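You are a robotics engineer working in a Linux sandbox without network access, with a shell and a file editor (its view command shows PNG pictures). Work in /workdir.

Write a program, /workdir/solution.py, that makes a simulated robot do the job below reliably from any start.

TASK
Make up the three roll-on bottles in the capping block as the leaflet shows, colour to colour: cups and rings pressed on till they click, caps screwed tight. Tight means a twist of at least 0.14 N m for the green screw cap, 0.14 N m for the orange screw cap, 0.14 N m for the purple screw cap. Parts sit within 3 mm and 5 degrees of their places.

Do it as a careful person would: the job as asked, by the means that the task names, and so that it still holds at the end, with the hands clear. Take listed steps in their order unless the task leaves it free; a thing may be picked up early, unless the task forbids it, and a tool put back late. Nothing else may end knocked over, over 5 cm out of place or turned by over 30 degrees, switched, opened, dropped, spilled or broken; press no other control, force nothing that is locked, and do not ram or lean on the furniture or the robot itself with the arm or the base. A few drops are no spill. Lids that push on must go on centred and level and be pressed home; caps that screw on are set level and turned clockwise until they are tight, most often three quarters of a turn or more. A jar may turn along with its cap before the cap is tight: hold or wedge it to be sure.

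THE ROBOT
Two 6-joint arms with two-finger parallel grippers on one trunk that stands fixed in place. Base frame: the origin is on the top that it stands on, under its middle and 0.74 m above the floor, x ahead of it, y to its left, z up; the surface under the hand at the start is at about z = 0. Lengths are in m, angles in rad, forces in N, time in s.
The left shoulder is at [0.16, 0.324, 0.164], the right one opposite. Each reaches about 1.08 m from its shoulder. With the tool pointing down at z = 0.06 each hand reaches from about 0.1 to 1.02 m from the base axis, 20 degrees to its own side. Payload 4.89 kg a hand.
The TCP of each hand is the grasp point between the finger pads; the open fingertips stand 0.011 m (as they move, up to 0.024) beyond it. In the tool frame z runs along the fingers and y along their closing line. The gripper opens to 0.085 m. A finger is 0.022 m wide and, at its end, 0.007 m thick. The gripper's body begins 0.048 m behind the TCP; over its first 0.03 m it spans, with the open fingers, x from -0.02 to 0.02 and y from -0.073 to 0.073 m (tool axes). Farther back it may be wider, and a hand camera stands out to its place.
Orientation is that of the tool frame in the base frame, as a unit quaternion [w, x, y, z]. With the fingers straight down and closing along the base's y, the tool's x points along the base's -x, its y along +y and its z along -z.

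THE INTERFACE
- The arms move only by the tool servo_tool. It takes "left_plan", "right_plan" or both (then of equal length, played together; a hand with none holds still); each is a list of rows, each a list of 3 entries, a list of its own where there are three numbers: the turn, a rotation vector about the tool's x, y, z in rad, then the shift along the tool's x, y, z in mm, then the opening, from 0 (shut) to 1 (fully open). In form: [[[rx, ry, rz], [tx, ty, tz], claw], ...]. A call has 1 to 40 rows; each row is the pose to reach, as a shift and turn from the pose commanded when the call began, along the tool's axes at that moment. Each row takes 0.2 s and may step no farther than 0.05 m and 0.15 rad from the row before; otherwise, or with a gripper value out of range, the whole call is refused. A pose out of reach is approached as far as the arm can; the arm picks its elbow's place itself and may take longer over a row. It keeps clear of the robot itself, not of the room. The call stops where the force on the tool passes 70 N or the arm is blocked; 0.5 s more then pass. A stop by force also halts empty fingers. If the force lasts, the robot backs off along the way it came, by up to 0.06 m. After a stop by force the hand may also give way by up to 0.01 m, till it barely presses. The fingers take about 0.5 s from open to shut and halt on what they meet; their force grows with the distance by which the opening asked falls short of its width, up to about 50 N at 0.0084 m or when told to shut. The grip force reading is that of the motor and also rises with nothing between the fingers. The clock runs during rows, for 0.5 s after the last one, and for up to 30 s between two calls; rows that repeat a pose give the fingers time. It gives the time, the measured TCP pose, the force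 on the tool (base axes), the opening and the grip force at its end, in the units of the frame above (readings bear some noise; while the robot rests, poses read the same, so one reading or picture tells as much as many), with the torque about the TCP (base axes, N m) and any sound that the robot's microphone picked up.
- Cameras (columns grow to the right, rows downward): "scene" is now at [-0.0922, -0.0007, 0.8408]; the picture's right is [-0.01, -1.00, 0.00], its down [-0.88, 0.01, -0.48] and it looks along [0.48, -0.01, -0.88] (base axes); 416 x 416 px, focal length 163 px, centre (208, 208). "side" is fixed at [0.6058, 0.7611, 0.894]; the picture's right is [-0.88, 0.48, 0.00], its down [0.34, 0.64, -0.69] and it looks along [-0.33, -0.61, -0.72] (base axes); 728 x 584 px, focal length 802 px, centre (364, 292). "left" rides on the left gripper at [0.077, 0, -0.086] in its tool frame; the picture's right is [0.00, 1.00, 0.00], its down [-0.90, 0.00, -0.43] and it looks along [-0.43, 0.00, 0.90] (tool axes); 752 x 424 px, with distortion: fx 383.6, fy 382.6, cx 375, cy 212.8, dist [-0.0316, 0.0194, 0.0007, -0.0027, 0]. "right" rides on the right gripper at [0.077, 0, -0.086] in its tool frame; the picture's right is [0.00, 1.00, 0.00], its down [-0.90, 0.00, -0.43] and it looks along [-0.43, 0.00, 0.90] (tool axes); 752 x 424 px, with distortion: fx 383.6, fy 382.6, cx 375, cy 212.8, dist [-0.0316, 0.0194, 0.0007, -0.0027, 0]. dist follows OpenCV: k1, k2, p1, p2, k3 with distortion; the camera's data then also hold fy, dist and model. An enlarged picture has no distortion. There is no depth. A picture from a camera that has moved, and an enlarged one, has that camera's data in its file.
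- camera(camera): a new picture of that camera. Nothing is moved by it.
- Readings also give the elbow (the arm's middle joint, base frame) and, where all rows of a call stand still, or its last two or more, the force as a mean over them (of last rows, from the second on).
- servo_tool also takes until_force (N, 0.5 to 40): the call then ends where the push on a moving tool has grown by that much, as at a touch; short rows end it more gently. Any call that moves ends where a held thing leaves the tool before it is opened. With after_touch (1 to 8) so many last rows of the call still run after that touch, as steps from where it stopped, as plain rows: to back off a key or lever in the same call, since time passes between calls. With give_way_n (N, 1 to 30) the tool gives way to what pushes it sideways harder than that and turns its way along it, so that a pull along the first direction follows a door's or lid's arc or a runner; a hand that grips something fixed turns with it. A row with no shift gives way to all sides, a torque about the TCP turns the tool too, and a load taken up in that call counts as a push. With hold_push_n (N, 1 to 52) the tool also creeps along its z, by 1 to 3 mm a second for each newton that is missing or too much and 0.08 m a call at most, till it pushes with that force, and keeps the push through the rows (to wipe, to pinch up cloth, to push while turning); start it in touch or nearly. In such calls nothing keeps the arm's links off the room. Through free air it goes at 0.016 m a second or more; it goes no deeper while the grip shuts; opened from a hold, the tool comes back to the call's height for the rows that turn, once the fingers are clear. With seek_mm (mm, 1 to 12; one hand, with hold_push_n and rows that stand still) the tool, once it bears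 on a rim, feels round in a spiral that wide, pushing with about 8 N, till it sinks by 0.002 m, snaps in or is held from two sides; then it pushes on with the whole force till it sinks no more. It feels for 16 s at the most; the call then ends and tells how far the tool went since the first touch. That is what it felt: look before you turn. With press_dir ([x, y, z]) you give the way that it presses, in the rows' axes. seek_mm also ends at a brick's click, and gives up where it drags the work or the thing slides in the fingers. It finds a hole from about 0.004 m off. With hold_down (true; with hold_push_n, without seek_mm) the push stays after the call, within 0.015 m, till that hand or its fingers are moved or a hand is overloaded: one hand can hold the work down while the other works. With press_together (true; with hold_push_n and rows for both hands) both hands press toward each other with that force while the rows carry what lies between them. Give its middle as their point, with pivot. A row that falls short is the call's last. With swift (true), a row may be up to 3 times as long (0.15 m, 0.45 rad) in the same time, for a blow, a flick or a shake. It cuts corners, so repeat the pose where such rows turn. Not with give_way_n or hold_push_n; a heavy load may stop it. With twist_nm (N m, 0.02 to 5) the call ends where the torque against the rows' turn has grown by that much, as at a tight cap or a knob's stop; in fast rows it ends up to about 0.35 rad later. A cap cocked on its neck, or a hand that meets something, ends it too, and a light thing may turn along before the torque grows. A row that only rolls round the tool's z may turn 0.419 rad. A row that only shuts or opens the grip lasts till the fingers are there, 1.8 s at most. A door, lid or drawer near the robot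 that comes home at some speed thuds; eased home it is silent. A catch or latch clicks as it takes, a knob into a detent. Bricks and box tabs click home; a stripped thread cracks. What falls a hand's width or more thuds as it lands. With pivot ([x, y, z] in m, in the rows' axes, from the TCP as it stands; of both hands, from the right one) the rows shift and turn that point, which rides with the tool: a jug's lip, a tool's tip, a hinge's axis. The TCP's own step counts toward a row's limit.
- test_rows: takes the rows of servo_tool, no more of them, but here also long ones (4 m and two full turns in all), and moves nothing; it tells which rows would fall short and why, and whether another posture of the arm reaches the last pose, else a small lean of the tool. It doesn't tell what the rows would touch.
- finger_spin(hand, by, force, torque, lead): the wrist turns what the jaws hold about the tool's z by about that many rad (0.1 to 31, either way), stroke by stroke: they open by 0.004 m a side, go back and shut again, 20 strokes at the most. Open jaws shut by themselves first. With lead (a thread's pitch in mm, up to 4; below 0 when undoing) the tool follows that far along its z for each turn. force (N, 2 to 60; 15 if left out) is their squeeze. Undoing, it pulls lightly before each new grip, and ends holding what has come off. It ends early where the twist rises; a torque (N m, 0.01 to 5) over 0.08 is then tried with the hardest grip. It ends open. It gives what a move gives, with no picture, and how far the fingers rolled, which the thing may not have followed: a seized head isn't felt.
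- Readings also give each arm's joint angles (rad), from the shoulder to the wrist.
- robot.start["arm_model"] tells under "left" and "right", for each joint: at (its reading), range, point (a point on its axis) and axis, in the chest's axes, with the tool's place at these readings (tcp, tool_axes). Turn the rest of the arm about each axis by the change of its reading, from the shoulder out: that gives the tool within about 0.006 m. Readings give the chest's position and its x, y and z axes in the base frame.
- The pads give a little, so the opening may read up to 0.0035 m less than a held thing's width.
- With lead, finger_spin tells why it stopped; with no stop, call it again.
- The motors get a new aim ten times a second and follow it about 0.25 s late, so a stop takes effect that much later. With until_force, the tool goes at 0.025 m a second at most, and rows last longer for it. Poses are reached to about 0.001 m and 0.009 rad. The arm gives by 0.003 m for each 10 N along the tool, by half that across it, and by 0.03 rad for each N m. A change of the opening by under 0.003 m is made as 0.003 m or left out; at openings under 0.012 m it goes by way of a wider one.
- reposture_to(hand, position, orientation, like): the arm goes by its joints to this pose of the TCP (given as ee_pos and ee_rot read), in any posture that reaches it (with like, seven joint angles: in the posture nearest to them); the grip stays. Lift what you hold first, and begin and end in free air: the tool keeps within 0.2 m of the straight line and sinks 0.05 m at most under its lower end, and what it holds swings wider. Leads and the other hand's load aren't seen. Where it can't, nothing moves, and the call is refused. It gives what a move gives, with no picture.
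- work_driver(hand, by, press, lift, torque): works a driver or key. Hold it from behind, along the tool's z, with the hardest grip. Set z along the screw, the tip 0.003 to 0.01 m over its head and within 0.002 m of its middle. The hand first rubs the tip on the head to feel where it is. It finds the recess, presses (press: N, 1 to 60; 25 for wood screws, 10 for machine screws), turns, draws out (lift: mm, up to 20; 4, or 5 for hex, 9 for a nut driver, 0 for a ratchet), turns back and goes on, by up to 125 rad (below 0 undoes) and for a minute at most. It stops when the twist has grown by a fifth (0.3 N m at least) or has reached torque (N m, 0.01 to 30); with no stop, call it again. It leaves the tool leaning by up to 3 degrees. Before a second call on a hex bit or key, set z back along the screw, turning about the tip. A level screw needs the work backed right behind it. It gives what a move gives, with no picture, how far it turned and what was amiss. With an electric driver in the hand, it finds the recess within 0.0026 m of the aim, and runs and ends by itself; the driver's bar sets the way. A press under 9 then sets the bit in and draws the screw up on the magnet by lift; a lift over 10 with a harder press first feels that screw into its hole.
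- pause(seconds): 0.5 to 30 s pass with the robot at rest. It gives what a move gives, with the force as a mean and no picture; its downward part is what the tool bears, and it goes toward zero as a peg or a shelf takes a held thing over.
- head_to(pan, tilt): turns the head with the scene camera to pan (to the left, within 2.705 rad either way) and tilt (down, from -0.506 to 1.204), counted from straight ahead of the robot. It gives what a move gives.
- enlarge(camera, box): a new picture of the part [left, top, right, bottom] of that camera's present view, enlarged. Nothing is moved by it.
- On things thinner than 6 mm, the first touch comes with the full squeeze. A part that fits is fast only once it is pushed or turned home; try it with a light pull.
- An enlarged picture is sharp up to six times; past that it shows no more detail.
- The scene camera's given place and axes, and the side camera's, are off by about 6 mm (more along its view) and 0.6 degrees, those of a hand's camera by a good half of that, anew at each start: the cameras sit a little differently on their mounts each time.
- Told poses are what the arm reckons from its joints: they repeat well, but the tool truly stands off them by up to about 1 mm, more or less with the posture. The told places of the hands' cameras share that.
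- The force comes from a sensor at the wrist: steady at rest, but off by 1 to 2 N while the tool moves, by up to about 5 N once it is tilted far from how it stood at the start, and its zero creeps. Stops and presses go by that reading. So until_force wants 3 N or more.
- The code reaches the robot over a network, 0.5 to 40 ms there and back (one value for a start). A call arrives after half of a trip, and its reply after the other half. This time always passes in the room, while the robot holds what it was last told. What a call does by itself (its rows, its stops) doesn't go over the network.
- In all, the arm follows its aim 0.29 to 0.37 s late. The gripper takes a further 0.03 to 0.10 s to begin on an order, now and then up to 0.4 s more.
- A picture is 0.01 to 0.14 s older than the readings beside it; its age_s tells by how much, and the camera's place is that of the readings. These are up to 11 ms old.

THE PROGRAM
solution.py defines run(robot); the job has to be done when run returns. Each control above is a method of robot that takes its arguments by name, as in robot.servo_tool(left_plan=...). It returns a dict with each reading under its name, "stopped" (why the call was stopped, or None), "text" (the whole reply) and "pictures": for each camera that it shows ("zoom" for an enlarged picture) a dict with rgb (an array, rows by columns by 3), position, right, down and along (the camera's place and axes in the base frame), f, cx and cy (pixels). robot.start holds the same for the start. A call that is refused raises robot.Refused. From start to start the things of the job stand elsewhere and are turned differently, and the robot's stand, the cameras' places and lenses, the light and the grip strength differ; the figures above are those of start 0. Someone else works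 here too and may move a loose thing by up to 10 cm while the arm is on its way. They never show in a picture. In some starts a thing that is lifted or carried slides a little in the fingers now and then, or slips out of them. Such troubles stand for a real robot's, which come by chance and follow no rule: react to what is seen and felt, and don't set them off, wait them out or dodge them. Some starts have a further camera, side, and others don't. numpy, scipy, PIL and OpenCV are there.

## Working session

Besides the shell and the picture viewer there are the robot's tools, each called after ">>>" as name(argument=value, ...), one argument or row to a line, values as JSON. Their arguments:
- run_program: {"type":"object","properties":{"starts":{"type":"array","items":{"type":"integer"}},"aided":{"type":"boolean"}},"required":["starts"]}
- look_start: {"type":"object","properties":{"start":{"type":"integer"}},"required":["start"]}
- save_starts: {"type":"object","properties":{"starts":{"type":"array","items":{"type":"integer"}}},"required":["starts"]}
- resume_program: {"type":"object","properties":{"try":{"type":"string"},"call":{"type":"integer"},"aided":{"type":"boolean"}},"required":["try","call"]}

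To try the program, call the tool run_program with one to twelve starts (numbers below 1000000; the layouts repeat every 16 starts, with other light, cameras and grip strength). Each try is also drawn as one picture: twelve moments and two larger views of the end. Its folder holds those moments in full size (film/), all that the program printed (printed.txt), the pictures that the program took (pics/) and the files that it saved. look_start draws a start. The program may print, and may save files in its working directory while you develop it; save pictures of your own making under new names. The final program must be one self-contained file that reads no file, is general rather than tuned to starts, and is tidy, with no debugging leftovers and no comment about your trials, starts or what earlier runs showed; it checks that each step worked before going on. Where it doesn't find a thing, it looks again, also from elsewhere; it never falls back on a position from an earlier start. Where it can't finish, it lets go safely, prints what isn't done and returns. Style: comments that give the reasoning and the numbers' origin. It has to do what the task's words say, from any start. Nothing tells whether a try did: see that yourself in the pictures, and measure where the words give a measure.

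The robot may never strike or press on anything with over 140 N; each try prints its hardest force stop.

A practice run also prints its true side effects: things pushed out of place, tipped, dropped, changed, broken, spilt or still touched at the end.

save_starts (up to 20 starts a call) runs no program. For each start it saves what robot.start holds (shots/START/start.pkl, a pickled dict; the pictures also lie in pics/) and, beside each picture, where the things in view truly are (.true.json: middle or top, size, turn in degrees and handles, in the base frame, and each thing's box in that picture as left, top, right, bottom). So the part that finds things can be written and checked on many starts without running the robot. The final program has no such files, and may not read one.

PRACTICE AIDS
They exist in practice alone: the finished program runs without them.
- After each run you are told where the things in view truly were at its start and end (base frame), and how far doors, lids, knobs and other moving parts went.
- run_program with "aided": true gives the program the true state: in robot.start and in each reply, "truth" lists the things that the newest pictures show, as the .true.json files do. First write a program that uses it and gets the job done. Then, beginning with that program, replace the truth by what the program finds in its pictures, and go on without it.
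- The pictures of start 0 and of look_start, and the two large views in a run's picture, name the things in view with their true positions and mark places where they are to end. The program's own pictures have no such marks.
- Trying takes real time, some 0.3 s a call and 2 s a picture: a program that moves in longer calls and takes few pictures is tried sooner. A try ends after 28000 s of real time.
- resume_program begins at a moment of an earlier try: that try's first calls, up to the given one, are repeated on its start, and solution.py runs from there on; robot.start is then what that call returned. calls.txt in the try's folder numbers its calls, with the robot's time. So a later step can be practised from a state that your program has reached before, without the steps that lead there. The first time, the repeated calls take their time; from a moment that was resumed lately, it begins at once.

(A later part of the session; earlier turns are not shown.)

```bash
cd /workdir && sed -n 1,330p dev/p3_job.py
```

```text
# ---------------------------------------------------------------- what is where

# For each kind of part, in the leaflet's order (in mm):
#   width  where it is gripped;  tip  the fingertips' height over its foot there;
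#   seat   the height of its foot over the bottle's when it is home;
#   proud  how much higher it rests before it is pressed or screwed home;
#   rim    the height of what it can come down on if it is off centre;
#   sunk   it is well in once its foot is lower than this;
#   press  the opening at which both fingertips bear on its top, if it has to click.
Kind = namedtuple("Kind", "width tip seat proud rim sunk press")
KINDS = {name: Kind(*np.array(row) * MM) for name, row in {
    "bottle": (44.8, 46, 0, 0, 22, 5, 0),
    "cup": (28.5, 5.5, 71, 1, 80, 77, 16),
    "ball": (20, 4, 81, 0, 91, 90, 0),
    "ring": (29.2, 1.2, 86, 1, 95, 88.7, 18.5),
    "cap": (35.9, 14, 66, 6, 92, 76, 0)}.items()}
COLOURED = [kind for kind in KINDS if kind != "ball"]
TILTS = range(0, 181, 30)


def pillars(solids):
    """Upright cylinders (x, y, radius, top) that enclose the solids."""
    result = []
    for shape, pose in solids:
        if shape is BLOCK:
            grid = product(*(np.linspace(-half + 0.014, half - 0.014, 2 + int(half / 0.015)) for half in BLOCK.HALF))
            result += [(*pose.out(np.array([x, y, 0]))[:2], 0.02, BLOCK.height) for x, y in grid]
        else:
            corners, middle = pose.out(shape.corners), pose.out(UP * shape.height / 2)[:2]
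            radii, heights = np.linalg.norm(corners[:, :2] - middle, axis=1), corners[:, 2]
            shoulder = np.interp(0.85, (0, 1), (heights.min(), heights.max()))
            result += [(*middle, radii.max(), shoulder), (*middle, radii[heights > shoulder].max(), heights.max())]
    return np.reshape(result, (-1, 4))


def lacking(points, posts, margin):
    """How much higher the points would have to be to clear the pillars by the margin."""
    near = np.linalg.norm(points[:, None, :2] - posts[:, :2], axis=2) < posts[:, 2] + margin
    return np.max(posts[:, 3] + margin - points[:, 2:], where=near, initial=-1.0)


class Bench:
    """What is known of the block, the parts that are fitted in it and the loose ones."""

    def __init__(self):
        self.block, self.slots, self.loose = None, {}, []
        self.fitted = {colour: {} for colour in COLOURS}    # kind: the height of its foot over the bottle's
        self.seats = {}             # each bottle's pose in the block's frame
        self.centre = None          # where the block stood at first: the mats lie on both sides of it
        self.room = None            # after the first survey: how far ahead and to the right the bench is free

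    def pocket(self, colour):
        return self.block @ standing(0, self.slots[colour] * BLOCK.PITCH, BLOCK.FLOOR)

    def bottle(self, colour):
        return self.block @ self.seats[colour] if self.fitted[colour] else self.pocket(colour)

    def stack(self, colour):
        return [Thing(kind, "white" if kind == "ball" else colour, self.bottle(colour).along(height))
                for kind, height in self.fitted[colour].items()]

    def seat(self, kind, colour):
        if kind == "bottle":
            self.seats[colour] = self.block.inverse() @ self.pocket(colour)
        self.fitted[colour][kind] = KINDS[kind].seat + KINDS[kind].proud

    def things(self):
        return self.loose + [thing for colour in COLOURS for thing in self.stack(colour)]

    def solids(self, thing=None, colour=None):
        """All solids but that loose thing and that colour's stack."""
        things = [other for other in self.loose if other is not thing]
        things += [other for each in COLOURS if each != colour for other in self.stack(each)]
        return [other.solid for other in things] + ([(BLOCK, self.block)] if self.block else [])

    def forget(self, thing):
        self.loose = [other for other in self.loose if other is not thing]

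    def matching(self, kind, colour):
        """The loose part of that kind for that bottle, or None; of balls, the one nearest to the block."""
        things = [thing for thing in self.loose if thing.kind == kind and thing.colour in (colour, "white")]
        return min(things, key=lambda thing: flat(thing.middle - self.block.p), default=None)

    def missing(self, kind, colour):
        if kind == "ball":
            return sum(thing.kind == "ball" for thing in self.things()) < len(COLOURS)
        return kind not in self.fitted[colour] and not self.matching(kind, colour)

    def recognise(self, view, colour, kinds, tilts):
        """The parts that would account for the patches of a colour that the known things don't."""
        outlines = [thing.corners for thing in self.things() if thing.colour == colour]
        outlines.append(self.block.out(BLOCK.label(self.slots[colour]) + rectangle(0.011, 0.032)[0]))
        known = np.zeros(view.rgb.shape[:2], np.uint8)
        for points in outlines:
            if view.within(view.project(points)).any():
                cv2.fillConvexPoly(known, cv2.convexHull(np.round(view.project(points)).astype(np.int32)), 1)
        things = []
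        for blob in blobs(view, colour, cv2.dilate(known, np.ones((7, 7), np.uint8))):
            places = np.array([view.on_level(blob.centre, z) for z in (BLOCK.height, 0.1)])
            on_block = BLOCK.contains(self.block.into(places) * [1, 1, 0]).any()
            # Beyond the room, colours are the leaflet's pictures.
            if not self.room or places[0, 0] < self.room[0] + 0.04:
                things.append(identify(view, blob, kinds, tilts, self.solids(), 0.11 if on_block else 0.012))
        return things

    def take_in(self, view):
        """Forgets the loose parts that a wide picture shows to be gone, and adds those that are missing.

        At first all parts stand on their mats.  Later a missing one may lie anyhow, which takes a close look to tell.
        """
        for thing in self.loose:
            seen, right = view.cover(*thing.solid, thing.colour, self.solids(thing))
            if seen > 0.5 and right < 0.5:
                self.forget(thing)
        found = []
        for colour in COLOURS:
            wanted = [kind for kind in COLOURED if self.missing(kind, colour)]
            if wanted and self.room:
                things = self.recognise(view, colour, wanted, TILTS)
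                found += [thing._replace(sure=False) for thing in things if thing.score > 0.3]
            elif wanted:
                things = self.recognise(view, colour, COLOURED, [0])
                found += [thing.resting(view, MAT) for thing in things if thing.score > 0.5]
        for level in (MAT, BLOCK.height)[:2 if self.room else 1] if self.missing("ball", "white") else ():
            found += [ball for ball in spot_balls(view, self.solids(), level) if ball.score > 0.8]
        for thing in sorted(found, key=lambda thing: -thing.score):
            twice = thing.kind == "ball" and any(np.linalg.norm(thing.middle - other.middle) < 0.018
                                                 for other in self.things())
            if self.missing(thing.kind, thing.colour) and not twice:
                self.loose.append(thing)

    def follow_block(self, view):
        """The block is loose too: if its labels show that it has been moved, the bottles in it have gone along."""
        block = block_from(spot_labels(view), self.slots)
        if block and np.linalg.norm(block.out(BLOCK.label(1)) - self.block.out(BLOCK.label(1))) > 4 * MM:
            self.block = block


# ---------------------------------------------------------------- the job

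HOVER = 0.06        # backed off by this, the camera sees the goal past the fingers and past what they hold
GAP = 16 * MM       # the fingers open by this much more than a part's width
SQUEEZE = 3 * MM    # asking for this much less than the width grips with about 19 N, which dents nothing
TIGHT = 0.21        # N m: half as much again as the 0.14 asked for, to allow for the thread's and the sensor's share
TUMBLE = 55 * DEG   # the lean for turning a part over: after a quarter turn back the camera still clears the bench


def width_of(thing, R):
    """A bottle that lies on its narrow side has to be gripped by its broad faces."""
    across = thing.kind == "bottle" and abs(thing.pose.R[:, 0] @ R[:, 1]) > 0.7
    return KINDS[thing.kind].width * (Shape.FLATTEN if across else 1)


def grasp(thing, R):
    """The tool's pose, with axes R, for gripping a part.  The pads' ends are 22 mm wide.

    Their corner nearest to the part's far end stays `tip` short of that end.  If the part stands and the tool leans,
    that corner is 4 mm past the part's axis, so the pads hold as much of its height as they can.  If it has fallen,
    the other corner is 11.5 mm past its axis, which is clear of the bench for the thinnest part.
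    """
    axis, end = thing.pose.R[:, 2], thing.pose.p
    if axis @ R[:, 2] > 0.2:
        axis, end = -axis, thing.pose.out(UP * SHAPES[thing.kind].height)
    sine, cosine = abs(axis @ R[:, 0]), abs(axis @ R[:, 2])
    past = 11.5 - 11 * cosine if thing.fallen else 7 * cosine * min(sine / 0.3, 1)
    onward = np.cross(axis, R[:, 1]) * np.sign(axis @ R[:, 0]) * min(sine / 0.1, 1)
    tips = end + axis * (KINDS[thing.kind].tip + 11 * MM * sine) + past * MM * onward
    return Pose(tips, R).along(-tip_depth(width_of(thing, R)))


class Job:
    def __init__(self, robot):
        self.rig, self.bench = Rig(robot), Bench()
        self.left, self.right = Arm(self.rig, "left"), Arm(self.rig, "right")
        self.arm = self.right       # the arm at work
        self.held = None            # the part in its hand, with its pose in the tool's frame
        self.clicks = 0             # how many clicks had been heard before the present part

    # ---- getting about

    def travel(self, arm, goal):
        """Goes to the goal 15 mm clear of everything: high if the hand is empty, else low, in case the part falls."""
        posts, path = pillars(self.bench.solids()), [arm.aim, *arm.between(arm.aim, goal, 0.03)]
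        loaded, heights = self.held and arm is self.arm, []
        for pose in path:
            points = arm.bulk(pose, arm.claw)
            if loaded:
                points = np.vstack([points, pose.out(self.held.corners[::8])])
            rise = max(0.0, lacking(points, posts, 15 * MM), MAT + 15 * MM - points[:, 2].min())
            heights.append(max(pose.p[2] + rise, 0.0 if loaded else max(arm.aim.p[2], goal.p[2])))
        heights = maximum_filter1d(heights, 3)
        heights = np.minimum(np.maximum.accumulate(heights), np.maximum.accumulate(heights[::-1])[::-1])
        arm.go(*(pose.shifted((height - pose.p[2]) * UP) for pose, height in zip(path, heights)), goal)

    def crowding(self, arm, tool, opening, posts):
        """What a tool pose costs for being near to other things, and for leaving the room.

        The room is what the parts show to be free: a wall stands a little to the right of them, and the leaflet
        leans back from just behind them.
        """
        points = arm.bulk(tool, opening)
        cost = sum(cost for margin, cost in ((2, 20), (6, 2), (12, 0.3)) if lacking(points, posts, margin * MM) > 0)
        x, y, z = np.vstack([points, points - HOVER * tool.R[:, 2]]).T
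        beyond = max(0.0, (x - 0.6 * z).max() - self.bench.room[0], -y.min() - self.bench.room[1])
        return cost + 300 * beyond if beyond < 0.03 and abs(arm.roll(tool)) < arm.ROLL else np.inf

    def cheapest(self, arm, choices):
        """Of choices (cost, tool poses), the first pose of the cheapest one that the arm can go through."""
        refused = []
        for cost, tools in sorted(choices, key=lambda choice: choice[0]):
            # What the arm can reach depends on where its wrist is.
            wrists = np.array([tool.along(-arm.WRIST).p for tool in tools])
            if cost < np.inf and len(refused) < 60 and all(np.abs(wrists - other).max() > 0.015 for other in refused):
                if arm.reaches(*(pose for tool in tools for pose in (tool.along(-HOVER), tool))):
                    return tools[0]
                refused.append(wrists)
        raise Trouble("it is out of reach")

    def lookout(self, arm, ahead, aside):
        """A pose from which the camera looks steeply down on a field of about 0.3 by 0.6 m."""
        return Pose(self.bench.centre + [ahead, arm.sign * aside, 0.29], posture(0, 15 * DEG))

    def take_turn(self, arm):
        """Gets the other arm out of the way, over its own mat."""
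        self.arm, other = arm, self.left if arm is self.right else self.right
        rest = self.lookout(other, 0.0, 0.33) if other is self.left else self.lookout(other, -0.03, 0.26)
        if np.linalg.norm(other.aim.p - rest.p) > 0.02:
            self.travel(other, rest)

    # ---- finding things

    def find_block(self, arm):
        """Looks along the bench ahead till all three labels show; gives that view."""
        for x, y in product((0.3, 0.4, 0.22), (0.0, -0.12, 0.12)):
            self.travel(arm, Pose(np.array([x, y, 0.25]), DOWN))
            view = arm.look()
            arm.white = white_of(view.rgb)
            view = arm.view(view.picture)
            labels = spot_labels(view)
            if len(labels) == len(COLOURS):
                slots = dict(zip(sorted(labels, key=lambda colour: labels[colour][1]), (-1, 0, 1)))
                block = block_from(labels, slots)
                if block:
                    self.bench.block, self.bench.slots = block, slots
                    return view
        raise Trouble("the block isn't to be seen")

    def calibrate(self, arm):
        """The camera sits up to 7 mm off its told place; views of the empty block from all round tell how."""
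        for _ in range(3):
            views = [self.find_block(arm)]
            for aside, height, heading in ((0, 0.14, 1.3), (0.07, 0.115, 0), (-0.07, 0.115, 0), (0, 0.14, -1.3)):
                arm.go(self.bench.block @ Pose(np.array([0, aside, height]), posture(heading)))
                views.append(arm.look())
            mount, block, agree = calibrate(views, self.bench.block, self.bench.slots, [])
            if agree > 0.6:
                arm.mount, self.bench.block = mount, block
                return
        raise Trouble(f"the {arm.side} camera can't be set up on the block")

    def search(self, done):
        """Looks over the bench from one place after another till `done()`, first with the arm that was at work."""
        arms = self.arm, self.left if self.arm is self.right else self.right
        for (ahead, aside), arm in product(((0, 0.25), (-0.08, 0.02), (0.08, 0.22), (-0.07, 0.24), (0.06, 0.02)), arms):
            if done():
                return
            if aside < 0.24:
                self.take_turn(arm)
            self.travel(arm, self.lookout(arm, ahead, aside))
            view = arm.look()
            self.bench.follow_block(view)
            self.bench.take_in(view)

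    def prepare(self):
        bench = self.bench
        self.calibrate(self.right)
        bench.centre = bench.block.p
        self.take_turn(self.left)
        self.calibrate(self.left)
        self.search(lambda: not any(bench.missing(*part) for part in product(KINDS, COLOURS)))
        places = np.array([thing.middle for thing in bench.loose] + [bench.centre + [0.08, -0.3, 0]])
        bench.room = places[:, 0].max() + 0.04, 0.05 - places[:, 1].min()

    def examine(self, arm, thing):
        """A close look from above at a part that may have fallen over, to see how it lies."""
        bench, kind, colour, mark = self.bench, thing.kind, thing.colour, Thing("ball", "white", standing(*thing.middle))
        bench.forget(thing)
        arm.claw = OPEN
        self.travel(arm, grasp(mark, self.choose_grasp(arm, mark)).along(-HOVER - 0.01))
        bench.take_in(arm.look())
        thing = bench.matching(kind, colour)
        if thing and flat(thing.middle - mark.middle) < 0.03:
            bench.forget(thing)
            found = bench.recognise(arm.look_at([thing], spare=0.02), colour, [kind], TILTS)
            thing = max(found, key=lambda thing: thing.score, default=None)
            if not thing or thing.score < 0.4:
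                raise Trouble("how it lies can't be made out")
            bench.loose.append(thing)

    def measure(self, arm, thing, sideways):
        """A loose part's pose from a close look; forgets the part if it isn't there."""
        tilt = 3 * (thing.pose.tilt() % np.pi > DEG)
        doubt = slack(sideways, sideways, 0.3, tilt, tilt, 4 * (thing.facing is not None))
        self.bench.forget(thing)
        view, others = arm.look_at([thing]), self.bench.solids()
        pose, agree = find(view, [thing.solid], doubt + slack(z=2.0), others)
        thing = thing._replace(pose=pose)
        # It rests on the bench, a mat, the block or, if it is a ball, the collar that it came on.
        levels = np.array([0, MAT, BLOCK.height] + [MAT + 4.5 * MM] * (thing.kind == "ball"))
        misses = np.abs(levels - thing.corners[:, 2].min())
        if misses.min() < 4 * MM:
            pose, agree = fit(view, [thing.resting(view, levels[misses.argmin()]).solid], doubt, others)
            thing = thing._replace(pose=pose)
        if agree < 0.4 or view.cover(*thing.solid, thing.colour, others)[1] < 0.75:
            raise Trouble("it isn't where it was")
        self.bench.loose.append(thing)
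        return thing

    # ---- picking up and setting down

    def choose_grasp(self, arm, thing):
        """The plainest turn of the tool that is in reach and keeps clear; if it can, one to turn a fallen part over."""
        if thing.facing is None:
            headings = [(0.2 * abs(heading), heading) for heading in np.arange(-11, 12) * 15 * DEG]
        else:
            headings = [(0, thing.facing), (1, thing.facing + np.pi)]
        ways = [(cost + 3 * lean, posture(heading, lean))
                for (cost, heading), lean in product(headings, np.arange(0, 46, 5) * DEG)]
```

```bash
cd /workdir && sed -n 330,644p dev/p3_job.py; cat dev/p9_debug.py
```

```text
                for (cost, heading), lean in product(headings, np.arange(0, 46, 5) * DEG)]
        if thing.fallen:
            lying = thing.pose.tilt() < 155 * DEG
            ways += [(cost - 2, posture(heading, TUMBLE)) for cost, heading in headings[:1 if lying else None]]
        posts, tools = pillars(self.bench.solids(thing)), [grasp(thing, R) for _, R in ways]
        posts = posts[np.linalg.norm(posts[:, :2] - thing.middle[:2], axis=1) < 0.35]
        return self.cheapest(arm, [(cost + self.crowding(arm, tool, width_of(thing, R) + GAP, posts), [tool])
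                                   for (cost, R), tool in zip(ways, tools)]).R

    def take(self, arm, thing):
        """Grips a loose part and lifts it a little.  It is seen anew on the way and between the open fingers."""
        R = self.choose_grasp(arm, thing)
        width = width_of(thing, R)
        arm.claw = width + GAP
        self.travel(arm, grasp(thing, R).along(-HOVER))
        self.bench.take_in(arm.look())
        if not any(other is thing for other in self.bench.loose):
            raise Trouble("it has been moved")
        thing = self.measure(arm, thing, 2.5)
        if thing.facing is not None:
            R = yaw(wrapped(2 * (thing.facing - heading_of(arm.aim))) / 2) @ R
        tool = grasp(thing, R)
        arm.go(tool.along(-0.045))
        arm.reach(tool)
        thing = self.measure(arm, thing, 1.2)
        if np.linalg.norm(grasp(thing, R).p - arm.pose.p) > 1.5 * MM:
            arm.reach(grasp(thing, R))
        arm.grip(width - SQUEEZE)
        self.bench.forget(thing)
        # The pads set the part square to the closing line, and midway between them.
        pose = arm.pose.inverse() @ thing.pose
        pose = Pose(pose.p, turn(np.cross(pose.R[:, 2], unit(pose.R[:, 2] * [1, 0, 1]))) @ pose.R)
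        self.held = thing._replace(pose=Pose(pose.p * [1, 0, 1], pose.R), sure=not thing.fallen)
        self.check_grip(arm)
        arm.go(arm.aim.shifted(0.02 * UP), step=7 * MM)

    def holding(self, arm):
        return self.held is not None and arm.read("opening") > arm.claw + 0.5 * SQUEEZE

    def check_grip(self, arm):
        if not self.holding(arm):
            raise Trouble("it isn't in the fingers")

    def set_down(self, arm, lean):
        """Sets the held part on the bare bench in front of the block; if it will lie, so that it can be turned over."""
        posts, choices = pillars(self.bench.solids()), []
        opening = arm.claw + SQUEEZE + GAP
        for ahead, aside, heading in product((-0.17, -0.13), (0, -0.06, 0.06), np.arange(-12, 12) * 15 * DEG):
            tool = Pose(np.zeros(3), posture(heading, lean))
            part = self.held._replace(pose=tool @ self.held.pose)
            shift = self.bench.centre + [ahead, aside, 0] - [*part.middle[:2], part.corners[:, 2].min()]
            tools, part = [tool.shifted(shift)], part._replace(pose=part.pose.shifted(shift))
            if part.fallen:
                tools.append(grasp(part, posture(heading if part.facing is None else part.facing, TUMBLE)))
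            cost = 5 * abs(aside) + 0.2 * abs(arm.roll(tools[-1])) + 20 * (lacking(part.corners, posts, 0.02) > 0)
            choices.append((cost + sum(self.crowding(arm, tool, opening, posts) for tool in tools), tools))
        tool = self.cheapest(arm, choices)
        self.travel(arm, tool.shifted(0.025 * UP))
        self.check_grip(arm)
        self.release(arm, 0.04)

    def release(self, arm, depth):
        """Lowers the held part till it rests on something, and lets go of it."""
        arm.feel(arm.aim.shifted(-depth * UP), 5)
        if self.holding(arm):
            self.bench.loose.append(self.held._replace(pose=arm.pose @ self.held.pose, sure=self.held.kind == "ball"))
        self.held = None
        arm.grip(arm.claw + SQUEEZE + GAP)
        arm.go(arm.aim.along(-0.05), step=0.01)

    def pick(self, kind, colour):
        """Finds the part and takes it upright.  A fallen one is first stood up, by a quarter turn at a time."""
        for _ in range(12):
            self.search(lambda: self.bench.matching(kind, colour))
            thing = self.bench.matching(kind, colour)
            if not thing:
                raise Lost("it isn't to be seen")
            aside = thing.middle[1] - self.bench.centre[1]
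            arm = self.arm if abs(aside) < 0.1 else self.left if aside > 0 else self.right
            self.take_turn(arm)
            if not thing.sure:
                self.examine(arm, thing)
                continue
            self.take(arm, thing)
            if not thing.fallen:
                return
            lean = lean_in(arm.aim)
            self.set_down(arm, lean - min(thing.pose.tilt(), np.pi / 2) if lean > TUMBLE - 3 * DEG else lean)
        raise Trouble("it can't be stood up")

    # ---- putting in place

    def seating(self, colour, height):
        """The tool's pose at which the held part's foot is that high over the bottle's, on its axis."""
        goal = self.bench.bottle(colour).along(height)
        if self.held.kind != "bottle":
            # A round part goes on at any turn: take the one that has the camera on the robot's side.
            goal = Pose(goal.p, yaw(-heading_of(self.held.pose.inverse())))
        return goal @ self.held.pose.inverse()

    def see_stack(self, view, colour, others):
        """Corrects the pose of a bottle with all that is on it, or that of the block if the pocket is empty."""
        bench = self.bench
        others = bench.solids(colour=colour) + others
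        if bench.fitted[colour]:
            solids = [thing.solid for thing in bench.stack(colour)]
            pose, agree = find(view, solids, slack(1.5, 1.5, 0.2, 0, 0, 3), others)
            if agree > 0.3:
                bench.seats[colour] = bench.block.inverse() @ pose
        else:
            pose, agree = find(view, [(BLOCK, bench.block)], slack(1.5, 1.5, 0.2, about_z=1), others)
            if agree > 0.3:
                bench.block = pose
        return agree > 0.3

    def see_held(self, arm, view):
        """Corrects the held part's pose: between flat pads it can slide along them and swing about the closing line."""
        tool, swing = arm.pose, self.held.kind != "ball"
        solids, others = [(SHAPES[self.held.kind], tool @ self.held.pose)], self.bench.solids()
        near = find(view, solids, slack(1, 0.4, 1, 0.5, 3 * swing, 1), others, tool.R)
        far = find(view, solids, slack(4, 0.3, 4, 0.5, 8 * swing, 1), others, tool.R)
        pose, agree = far if far.agree > near.agree + 0.08 else near
        if agree < 0.35:
            raise Trouble("it doesn't sit in the fingers as it should")
        self.held = self.held._replace(pose=tool.inverse() @ pose)

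    def set_in(self, arm, colour):
        """Brings the held part over its place, sees both in one picture, and lowers it in by feel."""
        bench, name = self.bench, self.held.kind
        kind = KINDS[name]
        self.travel(arm, self.seating(colour, kind.rim).along(-HOVER + 0.01))
        self.check_grip(arm)
        part = self.held._replace(pose=arm.pose @ self.held.pose)
        view = arm.look_at([part, *bench.stack(colour)]) if bench.fitted[colour] else arm.look()
        self.see_held(arm, view)
        if not self.see_stack(view, colour, [(SHAPES[name], arm.pose @ self.held.pose)]):
            raise Trouble("the bottle's place doesn't look as it should")
        arm.go(self.seating(colour, kind.rim + 0.015), step=0.015)
        arm.feel(self.seating(colour, kind.seat - 4 * MM), 5)

        def height():
            return bench.bottle(colour).into(arm.pose.out(self.held.pose.p))[2]

        self.check_grip(arm)
        if height() > kind.sunk:
            arm.play([arm.aim] * 2, hold_push_n=8, seek_mm=3, press_dir=(-UP @ arm.aim.R).tolist())
        if height() > kind.sunk:
            raise Trouble("it doesn't go in")
        self.held = None
        bench.seat(name, colour)
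        arm.grip(kind.width + 0.01)
        arm.go(arm.aim.shifted(0.03 * UP), step=0.01)

    def over(self, colour, height, opening, heading=0.0):
        """The upright tool's pose at which its fingertips are that high over the bottle's foot, on its axis."""
        return Pose(self.bench.bottle(colour).along(height + tip_depth(opening)).p, posture(heading))

    def inspect(self, arm, colour):
        """A close look at a bottle.  Gives how far its top part stands above its seat; None if it isn't on properly."""
        bench = self.bench
        top = bench.stack(colour)[-1]
        self.travel(arm, self.over(colour, KINDS[top.kind].seat + SHAPES[top.kind].height + 0.03, arm.claw))
        view = arm.look_at(bench.stack(colour))
        if not self.see_stack(view, colour, []):
            return None
        *below, top = bench.stack(colour)
        others, tilt = bench.solids(colour=colour) + [thing.solid for thing in below], 2 * (top.kind != "ball")
        pose, agree = find(view, [top.solid], slack(0.25, 0.25, 2, tilt, tilt), others)
        if agree < 0.4 or pose.tilt() > 6 * DEG or view.cover(top.solid[0], pose, top.colour, others)[1] < 0.7:
            return None
        return bench.bottle(colour).into(pose.p)[2] - KINDS[top.kind].seat

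    def in_place(self, arm, kind, colour):
        """Whether the part sits on its bottle, also if it only fell there."""
        self.bench.seat(kind, colour)
        if self.inspect(arm, colour) is None:
            del self.bench.fitted[colour][kind]
        return kind in self.bench.fitted[colour]

    def press(self, arm, name, colour):
        """Presses a cup or ring home with both fingertips, till it clicks."""
        kind = KINDS[name]
        top = kind.seat + SHAPES[name].height
        if self.rig.clicks == self.clicks:
            arm.claw = kind.press
            arm.go(self.over(colour, top + 0.01, kind.press), step=0.01)
            arm.feel(self.over(colour, top - 0.02, kind.press), 36)
            if self.rig.clicks == self.clicks:
                arm.play([arm.aim] * 20, hold_push_n=50)
            arm.go(self.over(colour, top + 0.03, kind.press), step=0.01)
        if self.rig.clicks == self.clicks:
            raise Trouble("it doesn't click")
        self.bench.fitted[colour][name] = kind.seat

    def take_cap(self, arm, colour, heading):
        """Grips the cap on its bottle; gives the torque that read before."""
        kind = KINDS["cap"]
        arm.claw = kind.width + 0.012
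        tool = self.over(colour, self.bench.fitted[colour]["cap"] + 0.02, kind.width, heading)
        arm.go(tool.shifted(max(0.0, arm.aim.p[2] - tool.p[2]) * UP), tool)
        zero = arm.read("ft_torque")[2]
        arm.grip(kind.width - SQUEEZE)
        return zero

    def stroke(self, arm, colour):
        """One clockwise stroke of the wrist on the cap; tells whether it came tight."""
        zero = self.take_cap(arm, colour, arm.bearing(arm.aim) + arm.ROLL)
        start, tight = arm.pose.p[2], False
        # The light push starts the thread and follows it down; the stroke leaves 0.9 rad for the steps after it.
        rolls = np.arange(0.24, 2 * arm.ROLL - 0.8, 0.24)
        if not arm.play([arm.aim @ standing(0, 0, 0, roll) for roll in rolls], hold_push_n=4, twist_nm=0.14):
            # That stop takes the twist off, so it is read in small steps that end with the twist still on.
            for _ in range(12):
                arm.go(arm.aim @ standing(0, 0, 0, 0.07))
                tight = arm.read("ft_torque")[2] - zero >= TIGHT
                if tight:
                    break
        fitted = self.bench.fitted[colour]
        fitted["cap"] = max(fitted["cap"] + arm.pose.p[2] - start, KINDS["cap"].seat)
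        arm.grip(KINDS["cap"].width + 0.012)
        return tight

    def screw(self, arm, colour):
        if not any(self.stroke(arm, colour) for _ in range(6)):
            raise Trouble("it doesn't come tight")
        for _ in range(4):
            proud = self.inspect(arm, colour)
            if proud is None or proud > 2 * MM:
                raise Trouble("it jams before it is down")
            # The bottle has turned along as far as its pocket lets it: turn it back by the cap, which takes no twist.
            off = self.bench.seats[colour].heading()
            if abs(off) < 2 * DEG:
                return
            self.take_cap(arm, colour, 0.0)
            arm.go(arm.aim @ standing(0, 0, 0, off))
            arm.grip(KINDS["cap"].width + 0.012)
            self.bench.seats[colour] @= standing(0, 0, 0, -off)
        raise Trouble("the bottle doesn't stand square")

    # ---- the steps and their mishaps

    def fit_part(self, kind, colour, again):
        threaded = self.bench.fitted[colour].get("cap", np.inf) < KINDS["cap"].seat + 5 * MM
        if not threaded and (self.held or not again or not self.in_place(self.arm, kind, colour)):
            if not self.held:
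                self.pick(kind, colour)
            self.set_in(self.arm, colour)
            if not self.in_place(self.arm, kind, colour):
                raise Trouble("it doesn't sit as it should")
        if KINDS[kind].press:
            self.press(self.arm, kind, colour)
        elif kind == "cap":
            self.screw(self.arm, colour)

    def regroup(self, keep):
        """After a trouble: backs off and looks what lies under the hand.  `keep` a held part, or set it down."""
        arm = self.arm
        if not self.holding(arm):
            if self.held:
                self.rig.call("pause", seconds=2)   # what has fallen comes to rest
            self.held = None
            arm.grip(max(arm.claw, arm.read("opening") + 0.01))
        arm.move(arm.aim.shifted(np.clip(0.25 - arm.aim.p[2], 0, 0.05) * UP))
        view = arm.look()
        self.bench.follow_block(view)
        if not self.held:
            self.bench.take_in(view)
        elif not (keep and self.held.sure):
            self.set_down(arm, lean_in(arm.aim))

    def step(self, kind, colour):
        """Fits one part, with up to seven tries.  A part that twice doesn't go in is set down and gripped anew."""
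        self.clicks = self.rig.clicks
        for attempt in range(7):
            try:
                if attempt:
                    self.regroup(keep=attempt % 2)
                self.fit_part(kind, colour, again=attempt > 0)
                return True
            except Trouble as trouble:
                print(f"{colour} {kind}: {trouble}")
                if isinstance(trouble, Lost):
                    break
        self.let_go()
        return False

    def let_go(self):
        try:
            self.regroup(keep=False)
        except Trouble:
            if self.held:
                self.release(self.arm, self.arm.aim.p[2])

    def do(self, left_to_do):
        """Takes the leaflet's steps in turn, each for all bottles, beginning with the one farthest from the parts."""
        self.prepare()
        going = sorted(COLOURS, key=self.bench.slots.get)
        for kind in KINDS:
            for colour in going[::-1] if kind in ("ring", "cap") else going[:]:
                if self.step(kind, colour):
                    left_to_do[colour].remove(kind)
                else:
                    going.remove(colour)


def run(robot):
    job, left_to_do = Job(robot), {colour: list(KINDS) for colour in COLOURS}
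    try:
        job.do(left_to_do)
    except Trouble as trouble:
        print("Stopped:", trouble)
    for arm in (job.left, job.right):
        arm.move(arm.aim.shifted(max(0.0, 0.3 - arm.aim.p[2]) * UP))
    for colour, kinds in left_to_do.items():
        print(f"{colour}: " + ("not done: " + ", ".join(kinds) if kinds else "done"))


# ================= development only: logging
import builtins, pickle, time, traceback, os
LOG = open("log.txt", "w")
T0 = time.time()
def log(*a): builtins.print(*a, file=LOG, flush=True)
def print(*a): log("PRINT", *a); builtins.print(*a)
np.set_printoptions(suppress=True, precision=1, linewidth=200)
def brief(x):
    if isinstance(x, Thing): return f"<{x.colour} {x.kind} {brief(x.pose)} mid={x.middle/MM} tilt={x.pose.tilt()/DEG:.0f} s={x.score:.2f}{'' if x.sure else ' ?'}>"
    if isinstance(x, Fit): return f"fit({brief(x.pose)} agree={x.agree:.2f})"
    if isinstance(x, Pose): return f"{x.p/MM} h={x.heading()/DEG:.1f} lean={lean_of(x.R[:,2]*np.sign(x.R[2,2]))[:2]/DEG}"
    if isinstance(x, Arm): return x.side
    if isinstance(x, View): return f"view{x.picture['n']}"
    if isinstance(x, Shape): return [k for k in SHAPES if SHAPES[k] is x][0]
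    if isinstance(x, Block): return "block"
    if isinstance(x, (list, tuple)): return "[" + ", ".join(brief(y) for y in x[:5]) + "]"
    if isinstance(x, np.ndarray): return str(x / MM) if x.ndim == 1 else f"R(h={heading_of(Pose(0,x))/DEG:.0f},lean={np.arcsin(x[2,0])/DEG:.0f})"
    if isinstance(x, float): return f"{x:.4g}"
    return str(x)[:60]
DEPTH = [0]
def traced(f, name, nargs=9, enter=True):
    def g(*a, **k):
        args = ", ".join(brief(x) for x in [y for y in a if not isinstance(y, (Job, Bench))][:nargs])
        if enter: log("  " * DEPTH[0] + f"{name}({args})")
        DEPTH[0] += 1; t = time.time()
        try: r = f(*a, **k)
        finally: DEPTH[0] -= 1
        if r is not None: log("  " * DEPTH[0] + f"{name}{'' if enter else '('+args+')'} -> {brief(r)} [{time.time()-t:.1f}s]")
        return r
    return g
_call = Rig.call; N = [0]; JOB = []
def call(self, control, **a):
    t = time.time(); r = _call(self, control, **a); N[0] += 1; pad = "  " * DEPTH[0] + f"#{N[0]} "
    if control in ("camera", "enlarge"):
        p = list(r["pictures"].values())[0]; p["n"] = N[0]; arm = getattr(JOB[0], a["camera"])
        d = dict(p); d["rgb"] = None
        d.update(side=arm.side, tool=tuple(arm.pose), opening=arm.read("opening"), mount=arm.mount, white=arm.white, truth=r.get("truth"))
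        pickle.dump(d, open(f"v{N[0]:03d}.pkl", "wb")); cv2.imwrite(f"v{N[0]:03d}.png", p["rgb"][..., ::-1])
        log(pad + f"{control} {a['camera']}" + "".join(f"\n{pad}   truth {t['name']} {t['centre']} yaw {t['yaw']} tilt {t['tilt']} z {t['foot_top_z']}" for t in (r.get("truth") or []) if (control == "enlarge" or t["tilt"] > 3) and "leaflet" not in t["name"]))
    elif control == "test_rows":
        if "every row is in reach" not in r["text"]: log(pad + "test_rows " + r["text"][:100].replace("\n", " "))
    else:
        h = "left" if "left_plan" in a or a.get("hand") == "left" else "right"; arm = getattr(JOB[0], h)
        opts = {k: v for k, v in a.items() if "plan" not in k and k != "press_dir"}
        ex = {k: r[k] for k in r if ("reach" in k or not k.startswith(("left", "right", "chest", "head"))) and k not in ("text", "pictures", "truth", "t") and r[k] is not None}
        q = arm.pose
        log(pad + f"{h[0]} t={r['t']:.0f}/{time.time()-T0:.0f} n={len(a.get(h+'_plan',[]))} {q.p/MM} h={heading_of(q)/DEG:.0f} l={np.arcsin(q.R[2,0])/DEG:.0f} j7={r[h+'_joint angles'][6]:.2f} F={r[h+'_ft_force']} Tz={r[h+'_ft_torque'][2]} op={r[h+'_opening']*1000:.1f} g={r[h+'_grasp_force']} {opts or ''} {str(ex)[:400] if ex else ''}")
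    return r
Rig.call = call
_init = Job.__init__
def init(self, robot): JOB.append(self); _init(self, robot)
Job.__init__ = init
for n in dir(Job):
    if not n.startswith("_") and n not in ("travel", "lookout", "take_turn", "crowding", "cheapest", "seating", "over", "check_grip", "do", "holding", "step") and callable(getattr(Job, n)):
        setattr(Job, n, traced(getattr(Job, n), n, 3))
_find, _identify, _take_in = find, identify, Bench.take_in
INNER = [0]
def find(view, solids, *a, **k):
    t = time.time(); r = _find(view, solids, *a, **k)
    if not INNER[0]:
        log("  " * DEPTH[0] + f"find {brief(view)} {[brief(s) for s, _ in solids]} -> {brief(r)} moved {(r.pose.p-solids[0][1].p)/MM} [{time.time()-t:.1f}s]")
        pickle.dump(dict(n=view.picture["n"], solids=[(brief(s), tuple(r.pose @ solids[0][1].inverse() @ p)) for s, p in solids], prior=tuple(solids[0][1]),
                         others=[(brief(s), tuple(p)) for s, p in (a[1] if len(a) > 1 else [])], doubt=a[0], axes=a[2] if len(a) > 2 else np.eye(3), agree=r.agree), open("fits.pkl", "ab"))
    return r
def take_in(self, view):
    before = list(self.loose); INNER[0] = 1; t = time.time()
    try: _take_in(self, view)
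    finally: INNER[0] = 0
    for x in before:
        if not any(x is y for y in self.loose): log("  " * DEPTH[0] + "GONE", brief(x))
    for x in self.loose:
        if not any(x is y for y in before): log("  " * DEPTH[0] + "NEW", brief(x))
    log("  " * DEPTH[0] + f"take_in {time.time()-t:.1f}s")
Bench.take_in = take_in
_recognise = Bench.recognise
def recognise(self, view, colour, kinds, tilts):
    was = INNER[0]; INNER[0] = 1; t = time.time()
    try: r = _recognise(self, view, colour, kinds, tilts)
    finally: INNER[0] = was
    if self.room: log("  " * DEPTH[0] + f"recognise {brief(view)} {colour} {kinds} -> {brief([x for x in r if x.kind])} [{time.time()-t:.1f}s]")
    return r
Bench.recognise = recognise
calibrate = traced(calibrate, "calibrate", 0, False)
_run = run
def run(robot):
    try: _run(robot)
    except Exception: log(traceback.format_exc()); raise
    log("END", time.time() - T0)
```

```bash
cd /workdir && cat dev/t29.py dev/t38.py dev/drops.py; cat dev/sub.py; cat dev/build.sh; cat dev/t32.py; diff <(sed -n '/^Blob = /,/^def spot_balls/p' keep/v020.py) <(sed -n '/^Blob = /,/^def spot_balls/p' dev/p1_vision.py)
```

```text
from drops import *
from multiprocessing import Pool
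import p1_vision as PV
def known(v,x,colour):
    B=Pose(*x['block']); outl=[Pose(*p).out(SHAPES[k].corners) for k,c,p in x['things'] if c==colour]+[B.out(BLOCK.label(x['slots'][colour])+rectangle(0.011,0.032)[0])]
    m=np.zeros(v.rgb.shape[:2],np.uint8)
    for P in outl:
        if v.within(v.project(P)).any(): cv2.fillConvexPoly(m,cv2.convexHull(np.round(v.project(P)).astype(np.int32)),1)
    return cv2.dilate(m,np.ones((7,7),np.uint8))
W=int(sys.argv[1])
def one(a):
    i,x=a; v=vload(x['dir'],x['views'][W]); B=Pose(*x['block']); O=[(SHAPES[k],Pose(*p)) for k,c,p in x['things']]+[(BLOCK,B)]
    c=np.array(x['truth']['centre']); bl=blobs(v,x['colour'],known(v,x,x['colour'])); t0=time.time()
    if not bl: return i,'no blob',None
    b=min(bl,key=lambda b:np.linalg.norm(b.centre-v.project(c))-np.sqrt(b.area)*0.3)
    over=(np.abs(B.into(c)[:2])<BLOCK.HALF+0.02).all()
    t=identify(v,b,[x['kind']],range(0,181,30),O,over)
    if not t.kind: return i,f"{x['colour'][0]} {x['kind']} t{x['truth']['tilt']} z{c[2]*1000:.0f} none",None
    e=np.linalg.norm(t.middle-c)*1000; dt=t.pose.tilt()/DEG-x['truth']['tilt']
    im=overlay(v,[t.solid],O,size=250); cv2.putText(im,f"{i} {t.score:.2f}",(3,14),0,0.5,(0,255,255),1)
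    return i,f"{x['colour'][0]} {x['kind'][:3]} t{x['truth']['tilt']} z{c[2]*1000:.0f}: e{e:.0f} dt{dt:.0f} s{t.score:.2f} {time.time()-t0:.0f}s"+(' BAD' if e>(4 if W else 12) or abs(dt)>12 else ''),im
if __name__=='__main__':
    D=[(i,x) for i,x in enumerate(drops()) if len(x['views'])==3 and x['kind']!='ball' and i not in (1,44,52,22,24,34,35,64,26,5,45,70) and (len(sys.argv)<3 or str(i) in sys.argv[2:])]
    R=Pool(2).map(one,D,1)
    print(' | '.join(f'{i} {s}' for i,s,_ in R if 'BAD' in s or 'no' in s))
    import re; print('scores',np.sort([float(re.search(r' s([0-9.]+) ',s)[1]) for i,s,_ in R if ' e' in s])[:14])
    ims=[im for i,s,im in R if im is not None and ('BAD' in s or len(sys.argv)>2)]
    if ims: mont(ims,'/workdir/view/a.png',min(6,len(ims)),250)
from t29 import *
_f=PV.find; B_=[]
_o=PV.identify
def spy(v,S,*a):
    b=B_[-1]; r=_f(v,S,*a); P,T=v.lines([(S[0][0],r.pose)],a[1]); L=np.linalg.norm(v.project(P+T)-v.project(P),axis=1).sum()/np.sqrt(4*np.pi*b.area)
    u=overlap(v,b,S[0][0],r.pose,a[1])[0]; z=r.pose.out(UP*S[0][0].height/2)[2]*1000
    if r.agree*u*u*L**.5>.3: print('   t%.0f -> t%.0f z%.0f a%.2f iou%.2f l%.2f s%.2f'%(S[0][1].tilt()/DEG,r.pose.tilt()/DEG,z,r.agree,u,L,r.agree*u*u*L**.5))
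    return r
PV.find=spy
import t29
def ident(v,b,*a): B_.append(b); return _o(v,b,*a)
t29.identify=ident
D=drops(); ims=[]
for i in map(int,sys.argv[2:]):
    r=one((i,D[i])); print(r[1]); ims.append(r[2])
mont(ims,'/workdir/view/a.png',len(ims),250)
from dv import *
def drops(r=19):
    out=[]
    for d in sorted(glob.glob(f'/workdir/runs/{r:03d}_*')):
        f=open(d+'/drops.pkl','rb')
        while True:
            try: x=pickle.load(f)
            except EOFError: break
            x['dir']=d; out.append(x)
    return out
if __name__=='__main__':
    ims=[]
    for i,x in enumerate(drops()):
        if len(x['views'])==3 and x['kind']!='ball' and x['truth']['tilt']>3:
            v=vload(x['dir'],x['views'][2]); im=overlay(v,None,size=250,A=v.project(np.array(x['truth']['centre'])+np.array([[-1,-1,0],[1,1,0]])*(0.042 if x['kind']=='bottle' else 0.025)))
            cv2.putText(im,f"{i} {x['colour'][0]} {x['kind']} t{x['truth']['tilt']} z{x['truth']['centre'][2]*1000:.0f}",(3,14),0,0.5,(0,255,255),1); ims.append(im)
    mont(ims,'/workdir/view/a.png',7,250)
def sub(f,*pairs):
    f='/workdir/dev/'+f; s=open(f).read()
    for a,b in pairs:
        assert s.count(a)==1,(s.count(a),a)
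        s=s.replace(a,b)
    open(f,'w').write(s)
def cut(f,first,last,new):
    f='/workdir/dev/'+f; s=open(f).read(); a=s.index(first); b=s.index(last,a) if last else len(s)
    open(f,'w').write(s[:a]+new+s[b:])
#!/bin/sh
# build.sh [final]
cd /workdir
if [ "$1" = final ]; then cat dev/p1_vision.py dev/p2_arm.py dev/p3_job.py > solution.py; else cat dev/p1_vision.py dev/p2_arm.py dev/p3_job.py dev/p9_debug.py > solution.py; fi
python -m py_compile solution.py && rm -rf __pycache__; python -m pyflakes solution.py 2>/dev/null | head; wc -l solution.py
# survey identification on logged lookout views
from dv import *
import p1_vision as PV, re
from multiprocessing import Pool
N=dict(bottle="roll-on bottle", cup="ball cup", ring="snap ring", cap="screw cap")
def one(d):
    s=int(d.split('start')[1]); T=truth(s); out=[]
    B=[t['centre'] for t in T if t['name']=='capping block']
    B=standing(B[0][0],B[0][1],0) if B else Pose(*[o for f in fits(d) for o in f['others'] if o[0]=='block'][0][1])
    ns=[int(f[-7:-4]) for f in sorted(glob.glob(d+'/v0[2-4]*.pkl'))]
    ns=[n for n in ns if abs(pickle.load(open(f'{d}/v{n:03d}.pkl','rb'))['tool'][0][2]-0.29)<0.005][:3]
    for n in ns:
        v=vload(d,n)
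        for c in COLOURS:
            for b in blobs(v,c,np.zeros(v.rgb.shape[:2],np.uint8)):
                PV.LAST.clear(); identify(v,b,list(N),[0],[(BLOCK,B)])
                near=[k for k in N for t in T if t['name']==f'{c} {N[k]}' and np.linalg.norm(v.project(np.array(t['centre']))-b.centre)<22]
                tc=[np.array(t['centre']) for t in T if near and t['name']==f'{c} {N[near[0]]}']
                out.append((d[-7:],n,c,near[0] if near else None,[(t['kind'],a,u,l,v.patches(SHAPES[t['kind']],Pose(*t['pose']),[])[3],(Pose(*t['pose']).out(UP*SHAPES[t['kind']].height/2)-tc[0])*1000 if tc else None) for t,g,gt,a,u,l in PV.LAST]))
    return out
if __name__=='__main__':
    if len(sys.argv)>1: pickle.dump(sum(Pool(2).map(one,sorted(glob.glob('/workdir/runs/01[689]_start*')),1),[]),open('/tmp/t32.pkl','wb'))
    R=pickle.load(open('/tmp/t32.pkl','rb'))
    for name in ['a*u*l**.5','a*u*u*l**.5']:
        tr={k:[] for k in N}; wrong=[]; false=[]; E=[]
        for d,n,c,k,L in R:
            sc=[eval(name) for _,a,u,l,sh,e in L]
            if not sc or max(sc)==0:
                if k: tr[k].append(0)
                continue
            b=L[int(np.argmax(sc))]
            if k is None: false.append(max(sc))
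            elif b[0]==k: tr[k].append(max(sc)); E.append(b[5])
            else: wrong.append(f'{d}/{n} {c[0]}{k}>{b[0]} {max(sc):.2f}')
        print(name,{k:(int((np.array(v)==0).sum()),np.percentile([x for x in v if x],[0,10,50])) for k,v in tr.items()},'false',np.sort(false)[::-1][:5],'wrong',wrong[:6],'err',np.abs(E).max(0),np.mean(E,0))
1c1
< Blob = namedtuple("Blob", "colour centre area mask known")
---
> Blob = namedtuple("Blob", "colour centre area span mask known")
14c14,15
<     return [Blob(colour, np.argwhere(mask).mean(0)[::-1], mask.sum(), mask.astype(np.float32), known) for mask in masks]
---
>     return [Blob(colour, pixels.mean(0), len(pixels), spanned(pixels), mask.astype(np.float32), known)
>             for mask in masks for pixels in [np.argwhere(mask)[:, ::-1]]]
20c21
<     The part may be shifted in the picture by `reach` pixels; gives also that shift, and its area over the blob's.
---
>     The part may be shifted in the picture by `reach` pixels; gives also that shift.
24c25
<         return 0.0, np.zeros(2), 1.0
---
>         return 0.0, np.zeros(2)
26d26
<     area = max(areas.sum(), 1.0)
29c29
<     return common.max() / (area + blob.area - common.max()), shifts[common.argmax()], area / blob.area
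---
>     return common.max() / (areas.sum() + blob.area - common.max()), shifts[common.argmax()]
32,33c32,38
< def lay_on(view, blob, kind, R, others, highest):
<     """A guess that a blob is such a part, turned by R.  Its size tells how high it rests, up to `highest`."""
---
> def spanned(points):
>     """The area of the points' convex hull."""
>     return max(cv2.contourArea(cv2.convexHull(points.astype(np.float32))), 1.0)
> 
> 
> def lay_on(view, blob, kind, R, others, by_block):
>     """A guess that a blob is such a part, turned by R.  By the block, its size has to tell how high it rests."""
36,43c41,50
<     lowest = middle[2] - (shape.corners @ R[2]).min()
<     centre = view.on_level(blob.centre, lowest + min(highest, BLOCK.height) / 2)
<     for reach in (0.4, 0.15, 0.05):
<         score, shift, size = overlap(view, blob, shape, Pose(centre - middle, R), others, reach * np.sqrt(blob.area))
<         level = view.eye[2] - (view.eye[2] - centre[2]) * np.sqrt(size)
<         centre = view.on_level(view.project(centre) + shift, np.clip(level, lowest, lowest + highest))
<         if score < 0.25:
<             break
---
>     lowest, level = middle[2] - (shape.corners @ R[2]).min(), MAT / 2
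>     centre = view.on_level(blob.centre, lowest + level)
>     if by_block:
>         size = spanned(view.project(Pose(centre - middle, R).out(shape.corners))) / blob.span
>         level = np.clip(level + (view.eye[2] - centre[2]) * (1 - np.sqrt(size)), level, 0.11)
>         level = BLOCK.height if abs(level - BLOCK.height) < 0.012 else level
>         centre = view.on_level(blob.centre, lowest + level)
>     for reach in (0.4, 0.1):
>         score, shift = overlap(view, blob, shape, Pose(centre - middle, R), others, reach * np.sqrt(blob.area))
>         centre = view.on_level(view.project(centre) + shift, lowest + level)
50c57
<     headings = range(0, 360, 20) if kind == "bottle" or not on_end else [0]
---
>     headings = range(0, 360, 20 if not on_end else 10 if kind == "bottle" else 360)
61c68
< def identify(view, blob, kinds, tilts, others, highest=MAT):
---
> def identify(view, blob, kinds, tilts, others, by_block=False):
65c72
<         turned = [lay_on(view, blob, kind, R, others, highest) for R in attitudes(kind, tilt)]
---
>         turned = [lay_on(view, blob, kind, R, others, by_block) for R in attitudes(kind, tilt)]
86c93,95
<             things.append(guess._replace(pose=pose, score=agree * overlap(view, blob, shape, pose, others)[0]))
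---
>             # Parts mostly rest on end or on their side, which decides where the picture doesn't.
>             agree *= 1 if abs(wrapped(4 * pose.tilt())) < 4 * 5 * DEG else 0.85
>             things.append(guess._replace(pose=pose, score=agree * overlap(view, blob, shape, pose, others)[0] ** 2))
```

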